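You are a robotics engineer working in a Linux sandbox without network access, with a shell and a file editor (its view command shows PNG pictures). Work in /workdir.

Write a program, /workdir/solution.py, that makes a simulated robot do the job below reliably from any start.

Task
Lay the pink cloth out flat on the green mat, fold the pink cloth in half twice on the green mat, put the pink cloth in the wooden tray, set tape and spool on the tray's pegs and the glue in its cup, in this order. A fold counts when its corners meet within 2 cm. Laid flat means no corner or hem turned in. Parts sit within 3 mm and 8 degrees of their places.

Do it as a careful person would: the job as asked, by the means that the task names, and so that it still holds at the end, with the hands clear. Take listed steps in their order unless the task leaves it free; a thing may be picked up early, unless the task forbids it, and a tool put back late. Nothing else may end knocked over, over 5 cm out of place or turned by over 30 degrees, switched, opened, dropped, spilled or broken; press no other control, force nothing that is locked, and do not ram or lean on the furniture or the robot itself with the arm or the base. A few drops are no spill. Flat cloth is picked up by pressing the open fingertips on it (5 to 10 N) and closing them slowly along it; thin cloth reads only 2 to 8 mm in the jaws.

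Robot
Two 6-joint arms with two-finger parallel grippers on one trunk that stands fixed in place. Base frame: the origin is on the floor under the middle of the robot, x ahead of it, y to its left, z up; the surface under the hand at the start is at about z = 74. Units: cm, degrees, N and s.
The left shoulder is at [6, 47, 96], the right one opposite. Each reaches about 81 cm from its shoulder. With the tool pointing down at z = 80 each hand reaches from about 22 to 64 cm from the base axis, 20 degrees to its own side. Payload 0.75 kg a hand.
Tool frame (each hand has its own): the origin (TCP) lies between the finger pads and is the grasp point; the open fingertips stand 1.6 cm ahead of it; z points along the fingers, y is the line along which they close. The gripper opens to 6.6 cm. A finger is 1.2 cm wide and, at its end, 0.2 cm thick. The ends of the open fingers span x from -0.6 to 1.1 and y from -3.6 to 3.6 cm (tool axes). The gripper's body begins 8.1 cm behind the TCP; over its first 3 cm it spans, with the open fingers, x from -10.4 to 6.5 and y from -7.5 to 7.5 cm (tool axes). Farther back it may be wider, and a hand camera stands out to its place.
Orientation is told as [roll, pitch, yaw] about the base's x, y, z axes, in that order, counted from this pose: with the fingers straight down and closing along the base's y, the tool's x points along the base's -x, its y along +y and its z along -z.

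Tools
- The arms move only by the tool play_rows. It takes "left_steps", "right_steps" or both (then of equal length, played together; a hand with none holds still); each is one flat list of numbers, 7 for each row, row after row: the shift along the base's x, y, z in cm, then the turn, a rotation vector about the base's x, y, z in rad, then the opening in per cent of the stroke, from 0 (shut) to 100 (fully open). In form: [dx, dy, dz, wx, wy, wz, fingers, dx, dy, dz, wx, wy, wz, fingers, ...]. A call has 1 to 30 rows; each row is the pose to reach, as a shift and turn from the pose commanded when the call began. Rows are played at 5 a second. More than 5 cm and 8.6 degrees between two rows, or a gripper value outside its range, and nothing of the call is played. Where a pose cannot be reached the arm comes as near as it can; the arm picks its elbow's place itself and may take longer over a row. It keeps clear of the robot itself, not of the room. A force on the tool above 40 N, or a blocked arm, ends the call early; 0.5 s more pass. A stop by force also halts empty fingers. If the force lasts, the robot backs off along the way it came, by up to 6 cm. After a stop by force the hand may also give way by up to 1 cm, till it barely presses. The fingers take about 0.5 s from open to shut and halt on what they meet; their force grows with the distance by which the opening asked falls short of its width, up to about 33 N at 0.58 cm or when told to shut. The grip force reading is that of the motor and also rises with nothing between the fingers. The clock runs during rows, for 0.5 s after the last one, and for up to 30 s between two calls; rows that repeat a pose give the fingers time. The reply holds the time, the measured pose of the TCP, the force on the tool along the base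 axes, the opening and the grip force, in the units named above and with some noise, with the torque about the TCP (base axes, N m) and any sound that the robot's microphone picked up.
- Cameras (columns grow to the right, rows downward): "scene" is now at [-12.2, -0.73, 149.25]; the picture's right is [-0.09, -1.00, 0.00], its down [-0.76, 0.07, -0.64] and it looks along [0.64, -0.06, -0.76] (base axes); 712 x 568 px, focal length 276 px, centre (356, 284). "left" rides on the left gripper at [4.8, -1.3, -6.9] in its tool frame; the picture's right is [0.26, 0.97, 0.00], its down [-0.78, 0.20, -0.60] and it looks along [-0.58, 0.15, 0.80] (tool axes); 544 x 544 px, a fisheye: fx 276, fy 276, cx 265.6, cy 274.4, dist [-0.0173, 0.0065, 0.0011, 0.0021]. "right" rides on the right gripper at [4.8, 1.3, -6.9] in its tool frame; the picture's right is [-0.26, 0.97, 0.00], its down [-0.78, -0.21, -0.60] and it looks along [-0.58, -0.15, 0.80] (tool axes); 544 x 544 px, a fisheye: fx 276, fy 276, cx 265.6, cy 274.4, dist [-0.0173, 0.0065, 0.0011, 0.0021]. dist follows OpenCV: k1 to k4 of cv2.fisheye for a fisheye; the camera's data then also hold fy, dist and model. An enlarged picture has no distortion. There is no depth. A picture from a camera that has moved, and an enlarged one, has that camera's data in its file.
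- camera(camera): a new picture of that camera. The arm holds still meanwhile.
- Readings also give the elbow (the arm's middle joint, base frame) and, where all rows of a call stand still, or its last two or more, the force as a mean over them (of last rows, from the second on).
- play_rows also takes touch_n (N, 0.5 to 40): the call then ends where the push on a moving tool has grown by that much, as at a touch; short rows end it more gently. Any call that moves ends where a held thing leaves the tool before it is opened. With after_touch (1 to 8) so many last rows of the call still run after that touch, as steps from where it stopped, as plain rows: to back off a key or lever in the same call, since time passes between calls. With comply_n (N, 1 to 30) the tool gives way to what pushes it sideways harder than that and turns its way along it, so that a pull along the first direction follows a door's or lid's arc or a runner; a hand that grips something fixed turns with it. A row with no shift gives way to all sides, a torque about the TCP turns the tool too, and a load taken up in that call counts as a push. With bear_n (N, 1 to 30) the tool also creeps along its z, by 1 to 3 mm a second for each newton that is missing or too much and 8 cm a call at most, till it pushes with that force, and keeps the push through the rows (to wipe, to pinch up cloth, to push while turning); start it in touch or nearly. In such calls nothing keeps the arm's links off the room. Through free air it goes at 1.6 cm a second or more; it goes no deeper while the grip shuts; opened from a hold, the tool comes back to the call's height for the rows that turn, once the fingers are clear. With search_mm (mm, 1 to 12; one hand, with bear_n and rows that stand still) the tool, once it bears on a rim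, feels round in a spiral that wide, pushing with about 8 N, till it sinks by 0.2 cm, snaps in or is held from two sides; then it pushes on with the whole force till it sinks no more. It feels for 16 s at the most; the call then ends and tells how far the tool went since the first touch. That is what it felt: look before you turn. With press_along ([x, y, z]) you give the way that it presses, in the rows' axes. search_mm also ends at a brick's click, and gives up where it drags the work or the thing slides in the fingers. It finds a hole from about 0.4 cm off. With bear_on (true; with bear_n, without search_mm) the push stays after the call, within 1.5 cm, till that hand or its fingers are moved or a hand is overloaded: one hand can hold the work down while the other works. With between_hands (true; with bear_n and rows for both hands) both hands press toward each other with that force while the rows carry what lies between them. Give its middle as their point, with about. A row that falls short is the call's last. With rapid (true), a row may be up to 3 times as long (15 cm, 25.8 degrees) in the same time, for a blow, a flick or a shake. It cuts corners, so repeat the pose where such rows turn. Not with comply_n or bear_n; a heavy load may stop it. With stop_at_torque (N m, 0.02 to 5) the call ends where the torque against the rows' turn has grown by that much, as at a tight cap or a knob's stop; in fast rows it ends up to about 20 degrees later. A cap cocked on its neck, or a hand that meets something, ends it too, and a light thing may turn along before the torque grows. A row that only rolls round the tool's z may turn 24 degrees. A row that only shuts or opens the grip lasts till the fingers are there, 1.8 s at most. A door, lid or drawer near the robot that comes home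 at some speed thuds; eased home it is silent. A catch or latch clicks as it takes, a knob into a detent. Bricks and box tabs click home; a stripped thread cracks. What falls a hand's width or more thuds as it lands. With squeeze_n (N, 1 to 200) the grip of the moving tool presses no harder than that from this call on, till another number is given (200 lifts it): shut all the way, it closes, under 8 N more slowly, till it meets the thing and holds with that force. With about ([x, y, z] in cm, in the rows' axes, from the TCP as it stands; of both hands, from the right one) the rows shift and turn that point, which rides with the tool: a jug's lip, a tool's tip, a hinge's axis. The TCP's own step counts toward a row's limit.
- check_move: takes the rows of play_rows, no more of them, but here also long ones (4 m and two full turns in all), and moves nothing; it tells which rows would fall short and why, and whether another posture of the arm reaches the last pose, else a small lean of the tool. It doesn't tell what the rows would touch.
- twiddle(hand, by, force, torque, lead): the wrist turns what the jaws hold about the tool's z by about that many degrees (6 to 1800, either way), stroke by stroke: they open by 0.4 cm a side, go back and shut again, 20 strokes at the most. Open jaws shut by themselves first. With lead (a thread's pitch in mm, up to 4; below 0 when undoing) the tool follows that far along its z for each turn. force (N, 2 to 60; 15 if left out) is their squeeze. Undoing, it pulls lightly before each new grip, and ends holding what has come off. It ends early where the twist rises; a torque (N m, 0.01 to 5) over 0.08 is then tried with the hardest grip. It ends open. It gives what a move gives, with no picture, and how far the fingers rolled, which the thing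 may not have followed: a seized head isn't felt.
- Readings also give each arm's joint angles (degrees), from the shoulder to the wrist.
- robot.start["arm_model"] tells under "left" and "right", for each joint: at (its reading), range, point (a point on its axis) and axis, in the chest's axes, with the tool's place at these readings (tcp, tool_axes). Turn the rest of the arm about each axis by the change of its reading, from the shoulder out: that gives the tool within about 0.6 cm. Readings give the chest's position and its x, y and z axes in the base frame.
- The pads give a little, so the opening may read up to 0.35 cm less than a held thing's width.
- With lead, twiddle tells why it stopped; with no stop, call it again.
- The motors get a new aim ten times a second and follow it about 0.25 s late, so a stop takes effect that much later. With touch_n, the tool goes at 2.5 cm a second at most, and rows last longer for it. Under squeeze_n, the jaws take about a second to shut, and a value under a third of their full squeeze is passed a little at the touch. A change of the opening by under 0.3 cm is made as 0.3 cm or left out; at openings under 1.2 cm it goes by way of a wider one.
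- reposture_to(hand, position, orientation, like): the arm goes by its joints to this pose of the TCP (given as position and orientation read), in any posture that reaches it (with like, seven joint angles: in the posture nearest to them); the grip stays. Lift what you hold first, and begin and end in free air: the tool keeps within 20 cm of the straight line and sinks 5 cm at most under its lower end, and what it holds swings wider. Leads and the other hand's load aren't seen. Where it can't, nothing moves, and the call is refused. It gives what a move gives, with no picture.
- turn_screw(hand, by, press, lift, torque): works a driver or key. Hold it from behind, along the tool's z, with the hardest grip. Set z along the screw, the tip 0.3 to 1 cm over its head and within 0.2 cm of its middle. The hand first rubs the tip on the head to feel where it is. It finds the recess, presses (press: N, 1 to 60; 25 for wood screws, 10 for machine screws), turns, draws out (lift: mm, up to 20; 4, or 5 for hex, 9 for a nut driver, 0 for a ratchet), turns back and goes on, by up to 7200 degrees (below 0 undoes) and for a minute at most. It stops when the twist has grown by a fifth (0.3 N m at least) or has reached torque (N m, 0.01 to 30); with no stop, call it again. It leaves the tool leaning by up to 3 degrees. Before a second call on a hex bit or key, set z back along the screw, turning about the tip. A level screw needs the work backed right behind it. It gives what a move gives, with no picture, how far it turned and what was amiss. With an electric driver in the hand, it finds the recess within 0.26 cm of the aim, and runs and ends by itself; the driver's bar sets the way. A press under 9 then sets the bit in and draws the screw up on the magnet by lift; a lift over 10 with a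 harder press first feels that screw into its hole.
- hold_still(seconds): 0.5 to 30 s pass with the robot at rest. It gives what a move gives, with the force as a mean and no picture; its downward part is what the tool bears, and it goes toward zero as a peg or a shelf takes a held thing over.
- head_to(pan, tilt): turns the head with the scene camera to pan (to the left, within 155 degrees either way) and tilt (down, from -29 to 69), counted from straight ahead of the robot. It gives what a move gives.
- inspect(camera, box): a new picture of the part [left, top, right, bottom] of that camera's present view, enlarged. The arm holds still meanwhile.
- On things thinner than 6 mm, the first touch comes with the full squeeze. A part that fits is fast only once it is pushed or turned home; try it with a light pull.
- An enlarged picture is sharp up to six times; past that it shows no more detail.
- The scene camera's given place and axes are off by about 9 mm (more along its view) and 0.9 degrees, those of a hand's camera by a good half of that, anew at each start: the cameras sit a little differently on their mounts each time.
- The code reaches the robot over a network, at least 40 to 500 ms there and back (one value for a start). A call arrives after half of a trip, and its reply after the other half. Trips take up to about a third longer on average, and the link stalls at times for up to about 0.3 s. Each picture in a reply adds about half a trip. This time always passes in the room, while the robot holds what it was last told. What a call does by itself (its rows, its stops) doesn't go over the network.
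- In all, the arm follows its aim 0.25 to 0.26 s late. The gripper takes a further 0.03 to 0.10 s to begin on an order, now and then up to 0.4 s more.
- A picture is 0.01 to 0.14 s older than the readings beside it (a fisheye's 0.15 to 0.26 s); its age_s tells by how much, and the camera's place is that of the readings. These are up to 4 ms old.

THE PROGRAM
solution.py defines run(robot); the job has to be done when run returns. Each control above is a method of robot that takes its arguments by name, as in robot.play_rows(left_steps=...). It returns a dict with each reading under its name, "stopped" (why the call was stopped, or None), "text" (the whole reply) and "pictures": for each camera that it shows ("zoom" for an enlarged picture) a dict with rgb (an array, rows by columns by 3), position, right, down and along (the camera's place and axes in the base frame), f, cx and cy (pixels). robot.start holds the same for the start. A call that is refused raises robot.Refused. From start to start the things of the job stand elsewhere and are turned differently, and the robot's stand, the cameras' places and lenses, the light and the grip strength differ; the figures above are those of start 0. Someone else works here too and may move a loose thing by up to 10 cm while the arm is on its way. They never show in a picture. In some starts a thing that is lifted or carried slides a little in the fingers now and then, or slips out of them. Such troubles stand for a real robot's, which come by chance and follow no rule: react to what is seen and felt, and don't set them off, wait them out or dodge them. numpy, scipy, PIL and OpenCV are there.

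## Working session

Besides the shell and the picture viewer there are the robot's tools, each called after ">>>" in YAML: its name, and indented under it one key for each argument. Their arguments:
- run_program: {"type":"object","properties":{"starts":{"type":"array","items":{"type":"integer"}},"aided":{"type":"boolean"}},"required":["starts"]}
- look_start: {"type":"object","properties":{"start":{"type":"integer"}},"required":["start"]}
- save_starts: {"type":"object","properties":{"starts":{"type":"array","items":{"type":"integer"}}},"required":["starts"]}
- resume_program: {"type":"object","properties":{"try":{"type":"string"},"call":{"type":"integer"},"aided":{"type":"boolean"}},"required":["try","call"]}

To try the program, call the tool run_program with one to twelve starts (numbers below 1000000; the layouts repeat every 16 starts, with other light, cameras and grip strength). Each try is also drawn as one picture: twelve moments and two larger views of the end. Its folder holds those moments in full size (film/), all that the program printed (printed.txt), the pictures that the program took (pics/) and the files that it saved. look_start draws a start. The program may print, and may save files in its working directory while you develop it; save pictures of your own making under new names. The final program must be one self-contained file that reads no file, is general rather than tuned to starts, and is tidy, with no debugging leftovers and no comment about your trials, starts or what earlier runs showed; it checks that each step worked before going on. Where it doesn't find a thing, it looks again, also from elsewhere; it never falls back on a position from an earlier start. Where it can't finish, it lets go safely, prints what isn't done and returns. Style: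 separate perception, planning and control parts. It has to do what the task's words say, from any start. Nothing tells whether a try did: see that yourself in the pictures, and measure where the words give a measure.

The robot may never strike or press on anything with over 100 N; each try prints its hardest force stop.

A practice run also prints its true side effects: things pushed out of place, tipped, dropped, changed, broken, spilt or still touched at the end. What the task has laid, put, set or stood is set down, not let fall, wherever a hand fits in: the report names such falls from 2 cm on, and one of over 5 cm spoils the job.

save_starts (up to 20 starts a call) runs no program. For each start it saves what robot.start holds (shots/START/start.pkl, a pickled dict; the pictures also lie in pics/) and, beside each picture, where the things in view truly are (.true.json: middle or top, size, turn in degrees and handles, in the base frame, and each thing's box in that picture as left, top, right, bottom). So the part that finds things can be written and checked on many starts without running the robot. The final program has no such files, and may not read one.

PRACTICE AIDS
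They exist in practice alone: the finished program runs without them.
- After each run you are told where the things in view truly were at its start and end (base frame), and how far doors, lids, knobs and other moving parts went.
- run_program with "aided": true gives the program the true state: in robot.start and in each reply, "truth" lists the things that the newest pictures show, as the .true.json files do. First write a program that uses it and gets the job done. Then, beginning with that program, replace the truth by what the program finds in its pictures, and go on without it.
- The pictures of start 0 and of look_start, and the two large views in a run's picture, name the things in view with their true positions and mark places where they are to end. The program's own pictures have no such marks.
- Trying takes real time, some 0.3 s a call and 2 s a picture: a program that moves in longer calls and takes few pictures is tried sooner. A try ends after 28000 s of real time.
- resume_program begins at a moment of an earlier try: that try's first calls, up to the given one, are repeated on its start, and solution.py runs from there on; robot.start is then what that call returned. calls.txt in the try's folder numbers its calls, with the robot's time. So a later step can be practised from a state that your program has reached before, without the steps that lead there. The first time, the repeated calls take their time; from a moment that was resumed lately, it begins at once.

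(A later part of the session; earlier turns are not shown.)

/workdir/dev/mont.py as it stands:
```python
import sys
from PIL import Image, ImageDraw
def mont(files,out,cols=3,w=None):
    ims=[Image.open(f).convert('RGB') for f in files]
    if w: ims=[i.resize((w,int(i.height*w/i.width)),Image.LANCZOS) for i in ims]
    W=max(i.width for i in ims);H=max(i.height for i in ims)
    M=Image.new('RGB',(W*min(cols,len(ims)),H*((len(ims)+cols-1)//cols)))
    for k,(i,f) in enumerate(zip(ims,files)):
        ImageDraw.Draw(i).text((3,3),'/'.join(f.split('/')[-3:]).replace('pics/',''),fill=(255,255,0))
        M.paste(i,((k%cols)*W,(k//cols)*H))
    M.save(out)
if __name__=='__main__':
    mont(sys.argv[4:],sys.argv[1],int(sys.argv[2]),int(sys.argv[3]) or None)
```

View /tmp/a.png

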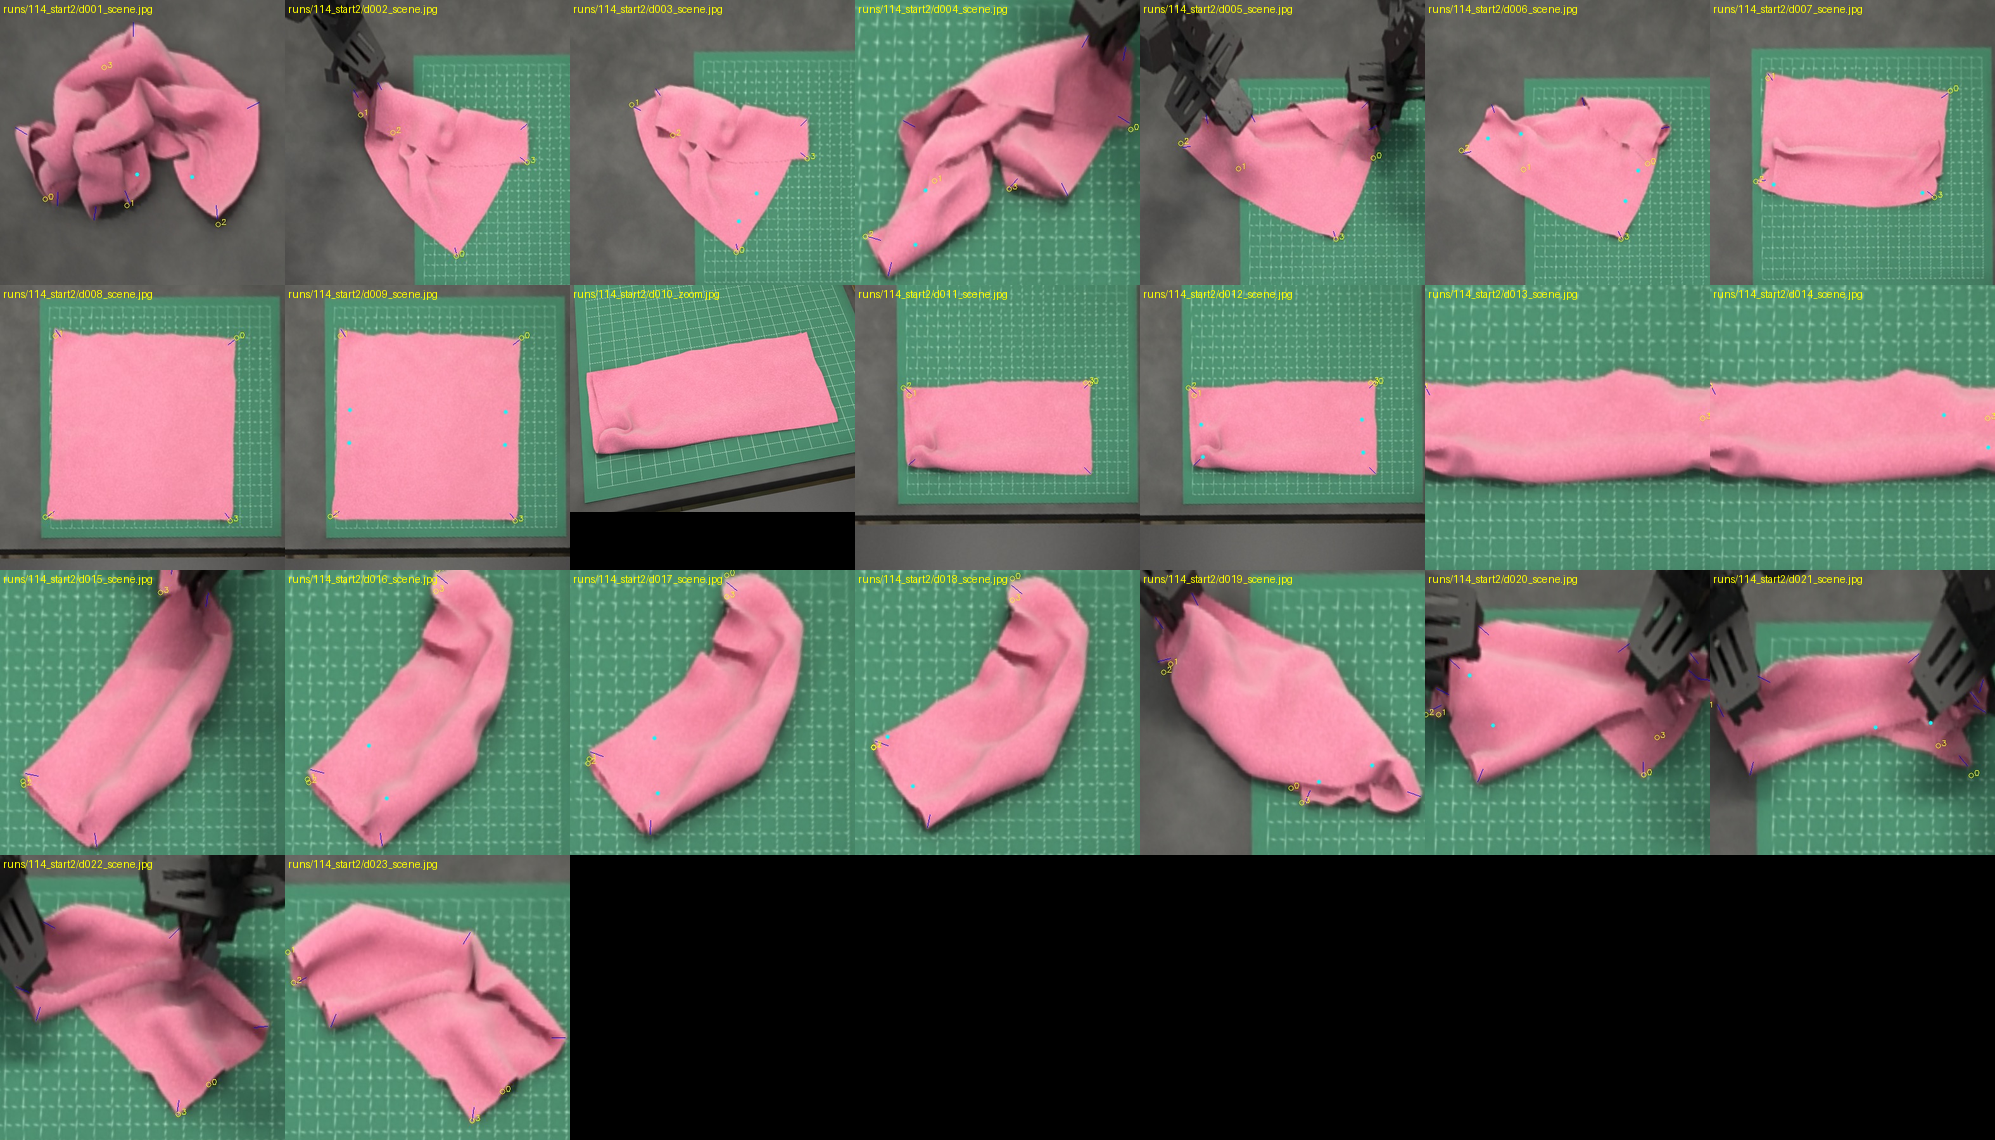

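View /tmp/b.png

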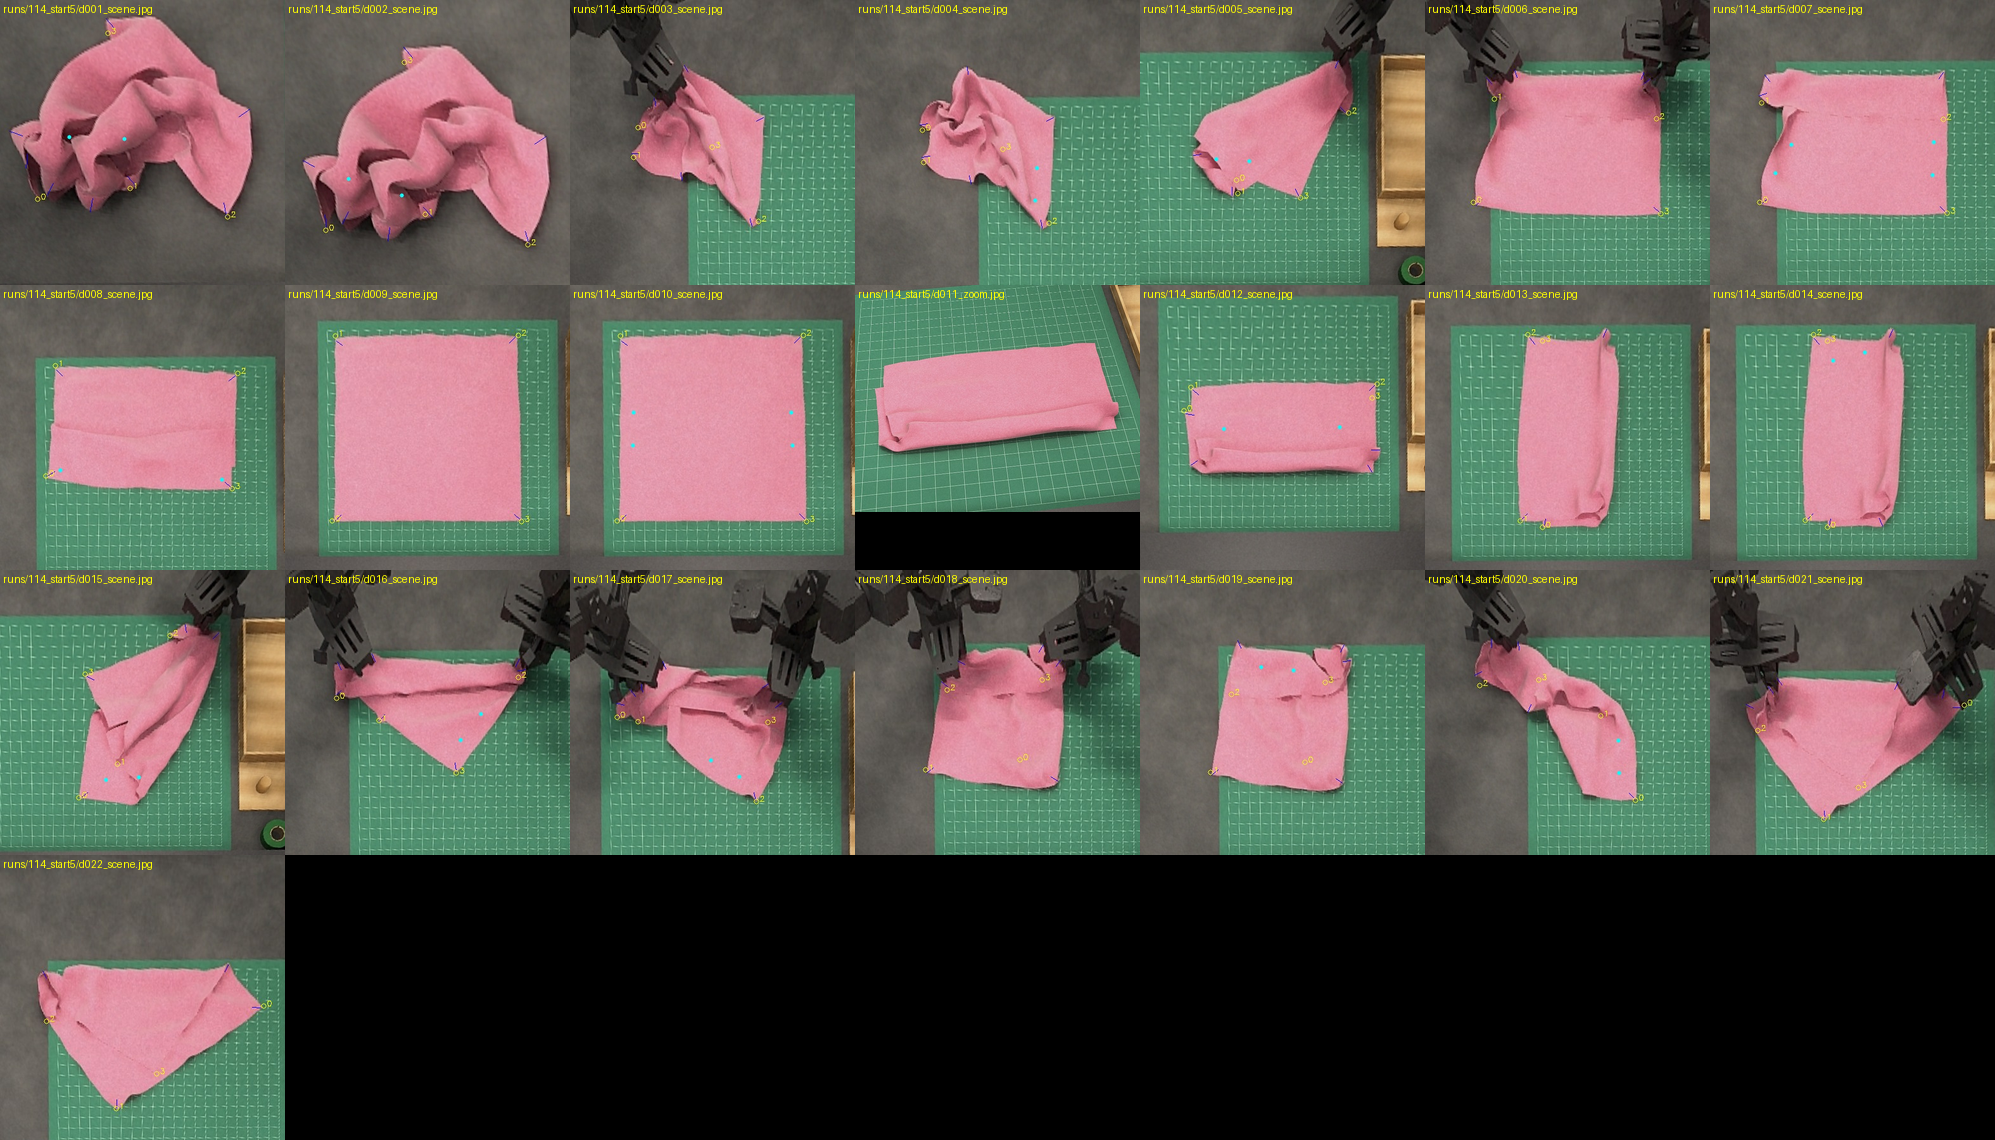

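```bash
cd /workdir && cat src/75_fold.py src/95_job.py src/20_cloth_vision.py; ls dev
```

```text
class Folder(ClothHands):
    """Folds the open cloth into a strip, and the strip into a packet."""
    HANG = CLOTH / 2 - 3.0       # from the fingertips to the hems, where the cloth hangs by its middle
    ARCH = (5.0, 4.0)            # the arch's place, along the strip and inward from its open corners
    TAIL = 2.0                   # from the strip's end to the grips that carry it
    BITES = {"left": 2.4, "right": 1.5}

    def __init__(self, rig, patience):
        super().__init__(rig)
        self.patience = patience

    def checked(self, folds):
        """How the cloth lies, if it is folded truly this often."""
        sheet = Sheet(self.look(), self.rig.mat)
        if (sheet.flaw_as_folded(folds) if folds else sheet.flaw_as_open() / 1.7) > self.patience:
            raise Spoilt(f"the cloth does not lie true after {folds} folds")
        return sheet

    def attempt(self, step, folds):
        """Does a step on the cloth, which is folded this often; again after a mishap that left it so."""
        for _ in range(4):
            sheet = self.checked(folds)
            try:
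                return step(sheet)
            except Trouble as trouble:
                print("folding:", trouble)
                self.put_down()
        raise Spoilt("the cloth could not be picked up")

    def run(self):
        self.attempt(self.fold_once, 0)
        self.attempt(self.fold_again, 1)
        if self.checked(2).extent > MAT_HALF:
            raise Spoilt("the folded cloth is not on the mat")

    def fold_once(self, sheet):
        """Hangs the cloth by the middles of its side hems, and lays both halves down with the crease in front."""
        rig, back = self.rig, toward(self.rig.mat.yaw)
        spots = {side: Spot(sheet.edge_middle(k) + HEM_INSET * sheet.inwards[k], sheet.inwards[k])
                 for side, k in zip(SIDES, (0, 2))}
        places = {side: plan_pinch(rig.arms[side], spot, [0]) for side, spot in spots.items()}
        if sheet.extent > MAT_HALF or not all(places.values()):
            raise Spoilt("the cloth is out of place")
        if not self.take(sheet.outline, places, exact=True):
            raise Trouble("a side hem is not in the hand")
        pair = Pair(rig)
        pair.span += 1.5
        end = room_on_mat(rig.mat, (43.75, -5.5), (CLOTH / 4, CLOTH / 2)) - (CLOTH / 4 - 1.5) * back
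        pair.follow(pair.places(pair.middle, 8.0, pair.way), pair.places(pair.middle, self.HANG + 3.8, pair.way),
                    pair.places(end + (self.HANG + 0.5) * back, self.HANG + 2.8), speed=2.5, settle=4)
        arc = [pair.places(end + (self.HANG + 0.5) * (1.0 - math.sin(a)) * back, 1.0 + (self.HANG - 0.5) * math.cos(a),
                           lean=45.0 * a / 1.37 * back) for a in (0.0, 0.35, 0.7, 1.05, 1.37)]
        pair.follow(*arc, pair.places(end, 1.5, lean=45.0 * back), speed=1.3, settle=1)
        pair.leave(-2.5 * back)

    def fold_again(self, strip):
        """Turns the strip lengthwise, takes its near end by the faces, and turns that over onto the far end."""
        goal = room_on_mat(self.rig.mat, (45.5, -3.0), (CLOTH / 2, CLOTH / 4))
        if norm(strip.corners.mean(0) - goal) > 2.0 or strip.sides[0] < strip.sides[1]:
            self.turn_strip(strip, goal)
            strip = self.checked(1)
        self.take_open_corners(strip)
        self.take_crease_end(strip)
        self.turn_over(strip)

    def turn_strip(self, strip, goal):
        """Shut fingertips press lightly on the strip and slide it to the goal, its crease to the right."""
        rig, middle, k = self.rig, strip.corners.mean(0), int(strip.sides[0] > strip.sides[1])
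        way = bearing(strip.middles[k] - strip.middles[k + 2]) % 360.0

        def places(u, heights):
            now = way + u * (180.0 + rig.mat.yaw - way)
            return {side: Place(at(middle + u * (goal - middle) + SIGN[side] * (11.0 + 0.3 * u) * toward(now), z),
                                now - (260.0 if side == "left" else 90.0)) for side, z in zip(SIDES, heights)}

        self.hover(strip.outline, places(0.0, [MAT_Z] * 2), 0.0)
        rig.follow({side: [place] for side, place in places(0.0, [MAT_Z + 0.9] * 2).items()}, speed=1.2, settle=1)
        pressing = dict(bear_n=2.0, press_along=DOWNWARD)
        rig.fingers(SIDES, *[0.0] * 8, **pressing)
        steps = [places(u, [rig.tips(side)[2] for side in SIDES]) for u in np.linspace(0.0, 1.0, 7)[1:]]
        rig.follow({side: [step[side] for step in steps] for side in SIDES}, speed=1.3, **pressing)
        rig.park(*SIDES)

    def take_open_corners(self, strip):
        """The right hand raises an arch in both layers; the left one slips a finger under it and on to the corners."""
        rig, (along, inside), bite = self.rig, self.ARCH, self.BITES["left"]
        corner = Frame(strip.corners[1], bearing(strip.inwards[0]) + 90.0)

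        def blade(x, depth, height, width=4.2):
            """The left hand with its lower fingertip here."""
            place = sideways_place("left", at(corner.to_base([x, -depth]), MAT_Z + height), corner.yaw, 55.0)
            across = rig.arms["left"].rotation(place)[:, 1]
            return place.moved(across * np.sign(across[2]) * width / 2)

        arch = standing_on(corner.to_base([along, -inside]), corner.yaw + 90.0, 30.0)
        self.hover(strip.outline, {"left": blade(along, -9.0, 0.5), "right": arch}, 6.4)
        rig.home_in({"right": arch.moved(0.5 * UP)}, 0.25, slack=0.4)
        rig.gather(["right"], 8.0, 3.6)
        along = corner.to_local(rig.tips("right"))[0]
        rig.go("left", blade(along, -3.0, 1.2), blade(along, -1.5, 0.35), opening=4.2, speed=1.5, settle=2)
        rig.reach("left", blade(along, -1.5, 0.35), 0.2, tries=1)
        rig.go("left", blade(along, bite + 0.1, 0.35), speed=0.8, settle=1, may_stop=True)
        rig.fingers(["right"], 4.5)
        rig.go("right", *[rig.place("right").moved(at(d * strip.inwards[0], z)) for d, z in ((3.0, 5.0), (20.0, 10.0))],
               speed=2.5)
        rig.go("left", blade(self.TAIL, bite + 0.1, 0.55), speed=0.8, settle=1, may_stop=True)
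        rig.go("left", *[blade(self.TAIL, bite + 0.1, 0.65, width) for width in (2.0, 1.0)], opening=2.0, speed=0.8)
        rig.shut("left")
        if not rig.holds("left"):
            raise Trouble("the open corners are not in the hand")

    def take_crease_end(self, strip):
        now, inward = Sheet(self.look(), self.rig.mat), strip.inwards[2]
        point = now.corners[2] + (self.TAIL + 0.2) * toward(bearing(inward) - 90.0)
        self.scoop(point - now.outline.depth(point) * inward, inward, 35.0, 3.8)
        if not self.rig.holds("right"):
            raise Trouble("the crease is not in the hand")

    def turn_over(self, strip):
        rig, yaw = self.rig, self.rig.mat.yaw
        ahead, left = toward(yaw), toward(yaw + 90.0)
        span = strip.sides[1] - sum(self.BITES.values())

        def carry(*steps, **options):
            """Each step gives the left hand's point and height, and how far both hands have turned over."""
            rig.follow({side: [sideways_place(side, at(xy - k * span * left, MAT_Z + z), yaw, 45.0, phase)
                               for xy, z, phase in steps] for k, side in enumerate(SIDES)}, **options)
            if len(self.holding()) < 2:
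                raise Trouble("the strip has slipped out")

        first = rig.tips("left")[:2]
        raised = strip.corners[0] - self.BITES["left"] * left - (CLOTH - 1.0) * ahead
        carry((first, 4.0, 10.0), ((first + raised) / 2, 9.5, 40.0), (raised, 15.0, 70.0), speed=1.7, settle=2)
        goal = Sheet(self.look(), rig.mat).corners[0] - self.TAIL * ahead - self.BITES["left"] * left
        carry(*[(goal - short * ahead, z, phase) for short, z, phase in
                ((13.0, 13.0, 100.0), (7.0, 9.5, 125.0), (2.5, 5.5, 148.0), (0.5, 3.0, 160.0))], speed=1.5, settle=1)
        carry((goal, 1.8, 160.0), speed=1.0, settle=1)
        rig.fingers(SIDES, 1.2)
        rig.follow({side: [rig.place(side).moved(at(SIGN[side] * d * left, z)) for d, z in ((2.0, 1.0), (4.0, 2.0), (6.0, 6.0))]
                    for side in SIDES}, speed=1.2)
        rig.park(*SIDES)


class Stower(ClothHands):
    """Scoops up the folded cloth by its crease and draws it into the tray, with the right hand."""
    SIDE = "right"
    ROLL = 30.0

    def run(self, patience):
        rig = self.rig
        for _ in range(4):
            packet, tray = Sheet(self.look(), rig.mat), rig.find_tray()
            if np.abs(tray.to_local(packet.outline.points)).max(1).min() < TRAY_HALF + 4.0:
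                self.fetch(packet.outline, tray)
                break
            if packet.flaw_as_folded(2) > patience + 0.3:
                break
            try:
                self.take_packet(packet)
                self.draw_into(tray)
            except Trouble as trouble:
                print("stowing:", trouble)
            self.put_down()
            if self.is_stowed(patience):
                return
        raise Spoilt("the cloth does not lie folded in the tray")

    def is_stowed(self, patience):
        tray = self.rig.find_tray()
        outline = find_cloth(self.rig.table_view(tray.origin, 22.0), tray.origin, 22.0, TRAY_Z + 0.4)
        packet = outline and Sheet(outline, tray)
        return bool(packet) and packet.extent < TRAY_HALF - 0.5 and packet.flaw_as_folded(2) < patience + 0.3

    def take_packet(self, packet):
        point, inward = packet.edge_middle(2), packet.inwards[2]
        self.hover(packet.outline, {self.SIDE: scoop_place(self.rig.arms[self.SIDE], point, inward, self.ROLL, 3.5)}, 3.5)
        self.scoop(point, inward, self.ROLL, 4.2)
        if not self.lift([self.SIDE], 2.0):
            raise Trouble("the packet is not in the hand")

    def draw_into(self, tray):
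        """The cloth trails on the table and over the rim, so that its layers stay together."""
        rig, side = self.rig, self.SIDE

        def place(x, y, z):
            return Place(at(tray.to_base([x, y]), z), tray.yaw, 0.0, self.ROLL)

        high = MAT_Z + 7.0
        rig.go(side, rig.place(side).at_height(high), place(1.0, 25.0, high), speed=2.0)
        tray = fit_tray(rig.table_view(tray.to_base([-16.0, 0.0]), 20.0), tray) or rig.find_tray(park=False)
        rig.go(side, place(1.0, 13.0, high), speed=2.0)
        low = place(1.0, -7.25, TRAY_Z + 1.3)
        rig.go(side, place(1.0, -0.25, TRAY_Z + 4.8), low, speed=1.5, settle=1)
        rig.fingers([side], 2.0)
        rig.go(side, place(1.0, -9.25, TRAY_Z + 2.8), place(1.0, -10.75, TRAY_Z + 6.3), place(1.0, -10.75, TRAY_Z + 13.0),
               speed=1.0)

    def fetch(self, outline, tray):
        """Takes a cloth that lies badly in or by the tray back to the mat."""
        rig, side = self.rig, self.SIDE
        spots = np.mgrid[-7.0:7.1:1.0, -7.0:30.1:1.0].reshape(2, -1).T
        spots = tray.to_base(spots[np.abs(spots[:, 1] - TRAY_HALF) > 5.0])
        spot = max(spots, key=outline.depth)
        place = plan_touch(rig.arms[side], spot, tray.yaw)
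        if place and outline.depth(spot) > 0.0 and self.take(outline, {side: place.moved(0.6 * UP)}):
            over_mat = Place(at(rig.mat.origin, MAT_Z + 30.0), tray.yaw)
            rig.go(side, rig.place(side).at_height(over_mat.p[2]), over_mat, over_mat.moved([0.0, -6.0, -26.0]), may_stop=True)
        self.put_down()


# ======================================================================== the whole job

def fold_and_stow(rig, todo):
    """Takes the cloth through its steps; where one fails, the cloth is spread out afresh."""
    steps = list(todo)
    for patience in (1.0, 1.0, 1.1, 1.2, 1.4, 2.0):
        todo[:] = steps
        Spreader(rig).run()
        todo.pop(0)
        try:
            Folder(rig, patience).run()
            todo.pop(0)
            Stower(rig).run(patience)
            todo.pop(0)
            return
        except (Spoilt, Trouble) as trouble:
            print("starting over with the cloth:", trouble)
            ClothHands(rig).put_down()
    raise Trouble("the cloth keeps failing")


def run(robot):
    rig = Rig(robot)
    todo = ["lay the cloth out flat", "fold it twice", "put it in the tray", "set tape, spool and glue"]
    try:
        rig.calibrate()
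        fold_and_stow(rig, todo)
        Setter(rig).run()
    except (Trouble, robot.Refused) as trouble:
        print(f"gave up ({trouble}); not done: {', '.join(todo)}")
        rig.let_go_safely()

# ======================================================================== perception: cloth

CLOTH_Z = MAT_Z + 0.3


class Corner(NamedTuple):
    xy: np.ndarray
    inward: np.ndarray
    angle: float


def cloth_mask(rgb):
    return cv2.morphologyEx(colour_mask(rgb, (156, 3), 45, 70), cv2.MORPH_OPEN, disc(3))


class Outline:
    """The cloth's silhouette on the table, as evenly spaced points, counter-clockwise."""
    PITCH = 0.2

    def __init__(self, points):
        if cv2.contourArea(points.astype(np.float32), oriented=True) < 0:
            points = points[::-1]
        loop = np.vstack([points, points[:1]])
        run = np.r_[0.0, np.cumsum(np.linalg.norm(np.diff(loop, axis=0), axis=1))]
        steps = np.arange(0.0, run[-1], self.PITCH)
        self.points = np.c_[np.interp(steps, run, loop[:, 0]), np.interp(steps, run, loop[:, 1])]
        self.area = cv2.contourArea(self.points.astype(np.float32))
        self.middle = cv2.minAreaRect(self.points.astype(np.float32))[0] * np.ones(2)

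    def depth(self, xy):
        """How far inside the outline a point lies; below zero outside."""
        return cv2.pointPolygonTest(self.points.astype(np.float32), (float(xy[0]), float(xy[1])), True)

    def legs(self, length):
        k = int(length / self.PITCH)
        return np.roll(self.points, -k, 0) - self.points, np.roll(self.points, k, 0) - self.points

    def angles(self, length):
        ahead, behind = self.legs(length)
        return np.degrees(np.arctan2(cross2(ahead, behind), (ahead * behind).sum(1))) % 360.0

    def corner_at(self, index):
        ahead = self.legs(3.5)[0][index]
        angle = self.angles(3.5)[index]
        return Corner(self.points[index], toward(bearing(ahead) + angle / 2), angle)

    def corners(self, widest=135.0):
        angles = (self.angles(1.2) + self.angles(2.6)) / 2
        least = np.min([np.roll(angles, k) for k in range(-10, 11)], 0)
        return [self.corner_at(i) for i in np.nonzero((angles == least) & (angles < widest))[0]]

    def farthest(self, score):
        """The corner at the point with the highest score."""
        return self.corner_at(int(np.argmax(score(self.points))))

    def holds(self, other, margin):
        """Whether another outline lies within this one, but for a margin."""
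        return min(self.depth(point) for point in other.points[::5]) > -margin


def find_cloth(view, centre, half, z=CLOTH_Z):
    top = TopView(view, centre, half, z)
    contour = largest_contour(cloth_mask(top.rgb))
    if contour is None or cv2.contourArea(contour) * top.cell ** 2 < 40.0:
        return None
    return Outline(top.to_base(cv2.approxPolyDP(contour, 1.0, True)[:, 0]))


class Hem(NamedTuple):
    """Two corners that look like the ends of one hem; the cloth lies to the left of the way between them."""
    first: Corner
    second: Corner
    doubt: float


def find_hems(outline):
    hems = []
    for first, second in itertools.permutations(outline.corners(), 2):
        chord = second.xy - first.xy
        outside = cross2(outline.points - first.xy, unit(chord)).max()
        slants = (wrap(bearing(first.inward) - bearing(chord) - 45.0),
                  wrap(bearing(second.inward) - bearing(chord) - 135.0))
        inside = -outline.depth(first.xy + chord / 2)
        if CLOTH - 11.0 < norm(chord) < CLOTH + 2.5 and max(outside, inside) < 4.5 and max(np.abs(slants)) < 45.0:
            doubt = (abs(norm(chord) - CLOTH) + outside + max(inside, 0.0) + sum(np.abs(slants)) / 15.0
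                     + (abs(first.angle - 90.0) + abs(second.angle - 90.0)) / 15.0)
            hems.append(Hem(first, second, doubt))
    return sorted(hems, key=lambda hem: hem.doubt)


def hem_line(hem):
    """A point on a hem near its start, and the hem's direction; the corners themselves may be curled."""
    n = len(hem)
    if n < 40:
        return None
    return np.median(hem[12:min(45, n // 2)], 0), unit(hem[-n // 4:-n // 10].mean(0) - hem[n // 10:n // 4].mean(0))


def crossing(first, second, default):
    if first is None or second is None or abs(cross2(first[1], second[1])) < 0.5:
        return default
    return first[0] + first[1] * cross2(second[0] - first[0], second[1]) / cross2(first[1], second[1])


class Sheet:
    """An outline taken as a rectangle: its corners are far left, near left, near right and far right."""
    DIAGONALS = np.array([[1, 1], [-1, 1], [-1, -1], [1, -1]])

    def __init__(self, outline, frame):
        self.outline = outline
        local = frame.to_local(outline.points)
        ends = np.array([np.argmax(local @ way) for way in self.DIAGONALS])
        hems = np.split(np.roll(outline.points, -ends[0], 0), (ends[1:] - ends[0]) % len(local))
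        self.corners = np.array([crossing(hem_line(hems[k - 1][::-1]), hem_line(hems[k]), outline.points[ends[k]])
                                 for k in range(4)])
        chords = np.roll(self.corners, -1, 0) - self.corners
        self.middles = self.corners + chords / 2                  # left, near, right, far
        self.inwards = np.array([toward(bearing(chord) + 90.0) for chord in chords])
        self.sides = np.linalg.norm(chords, axis=1)
        self.diagonals = np.linalg.norm(self.corners[:2] - self.corners[2:], axis=1)
        self.chamfers = np.array([-outline.depth(corner) for corner in self.corners])
        self.dents = np.array([((hem[15:-15] - middle) @ inward).max(initial=0.0)
                               for hem, middle, inward in zip(hems, self.middles, self.inwards)])
        self.extent = np.abs(local).max()
        self.cover = outline.area / CLOTH ** 2

    def edge_middle(self, k):
        """The point of the outline half way between two corners."""
        offsets = self.outline.points - self.middles[k]
        score = np.abs(cross2(self.inwards[k], offsets)) + 0.1 * np.abs(offsets @ self.inwards[k])
        return self.middles[k] + self.inwards[k] * (offsets[score.argmin()] @ self.inwards[k])

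    def flaw_as_open(self):
        """The worst departure from an open, flat cloth; up to 1 is good."""
        return max((1.0 - self.cover) / 0.05, (CLOTH - self.sides.min()) / 1.3, self.dents.max() / 1.3,
                   (CLOTH * math.sqrt(2) - self.diagonals.min()) / 1.8, self.chamfers.max() / 1.4)

    def flaw_as_folded(self, folds):
        """The worst departure from a cloth folded this often; a layer that misses its mate makes a side longer."""
        long = (self.sides > self.sides.mean()) & (folds == 1)
        excess = self.sides - np.where(long, CLOTH, CLOTH / 2)
        return max(excess.max() / 1.0, -excess.min() / 1.8, abs(self.diagonals[0] - self.diagonals[1]) / 2.5,
                   self.dents.max() / 1.5, self.chamfers.max() / 1.8, abs(self.cover * 2 ** folds - 1.0) / 0.09)
a1.py
a2.py
a3.py
a4.py
a5.py
a6.py
b1.py
brief.py
build.sh
cam.py
e1.py
e2.py
e3.py
e4.py
f1.py
grid.py
h1.py
harness.py
hooks.py
last.sh
lib0.py
load.py
m1.py
mock.py
mont.py
p1.py
p2.py
queue
r1.py
r10.py
r11.py
r12.py
r2.py
r3.py
r4.py
r5.py
r6.py
r7.py
r8.py
r9.py
t1.py
t2.py
t3.py
t4.py
t5.py
t6.py
t7.py
```

```bash
cd /workdir && python3 dev/mont.py /tmp/a.png 2 950 runs/114_start2/d010_zoom.jpg runs/114_start5/d011_zoom.jpg
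```

```text
(no output)
```

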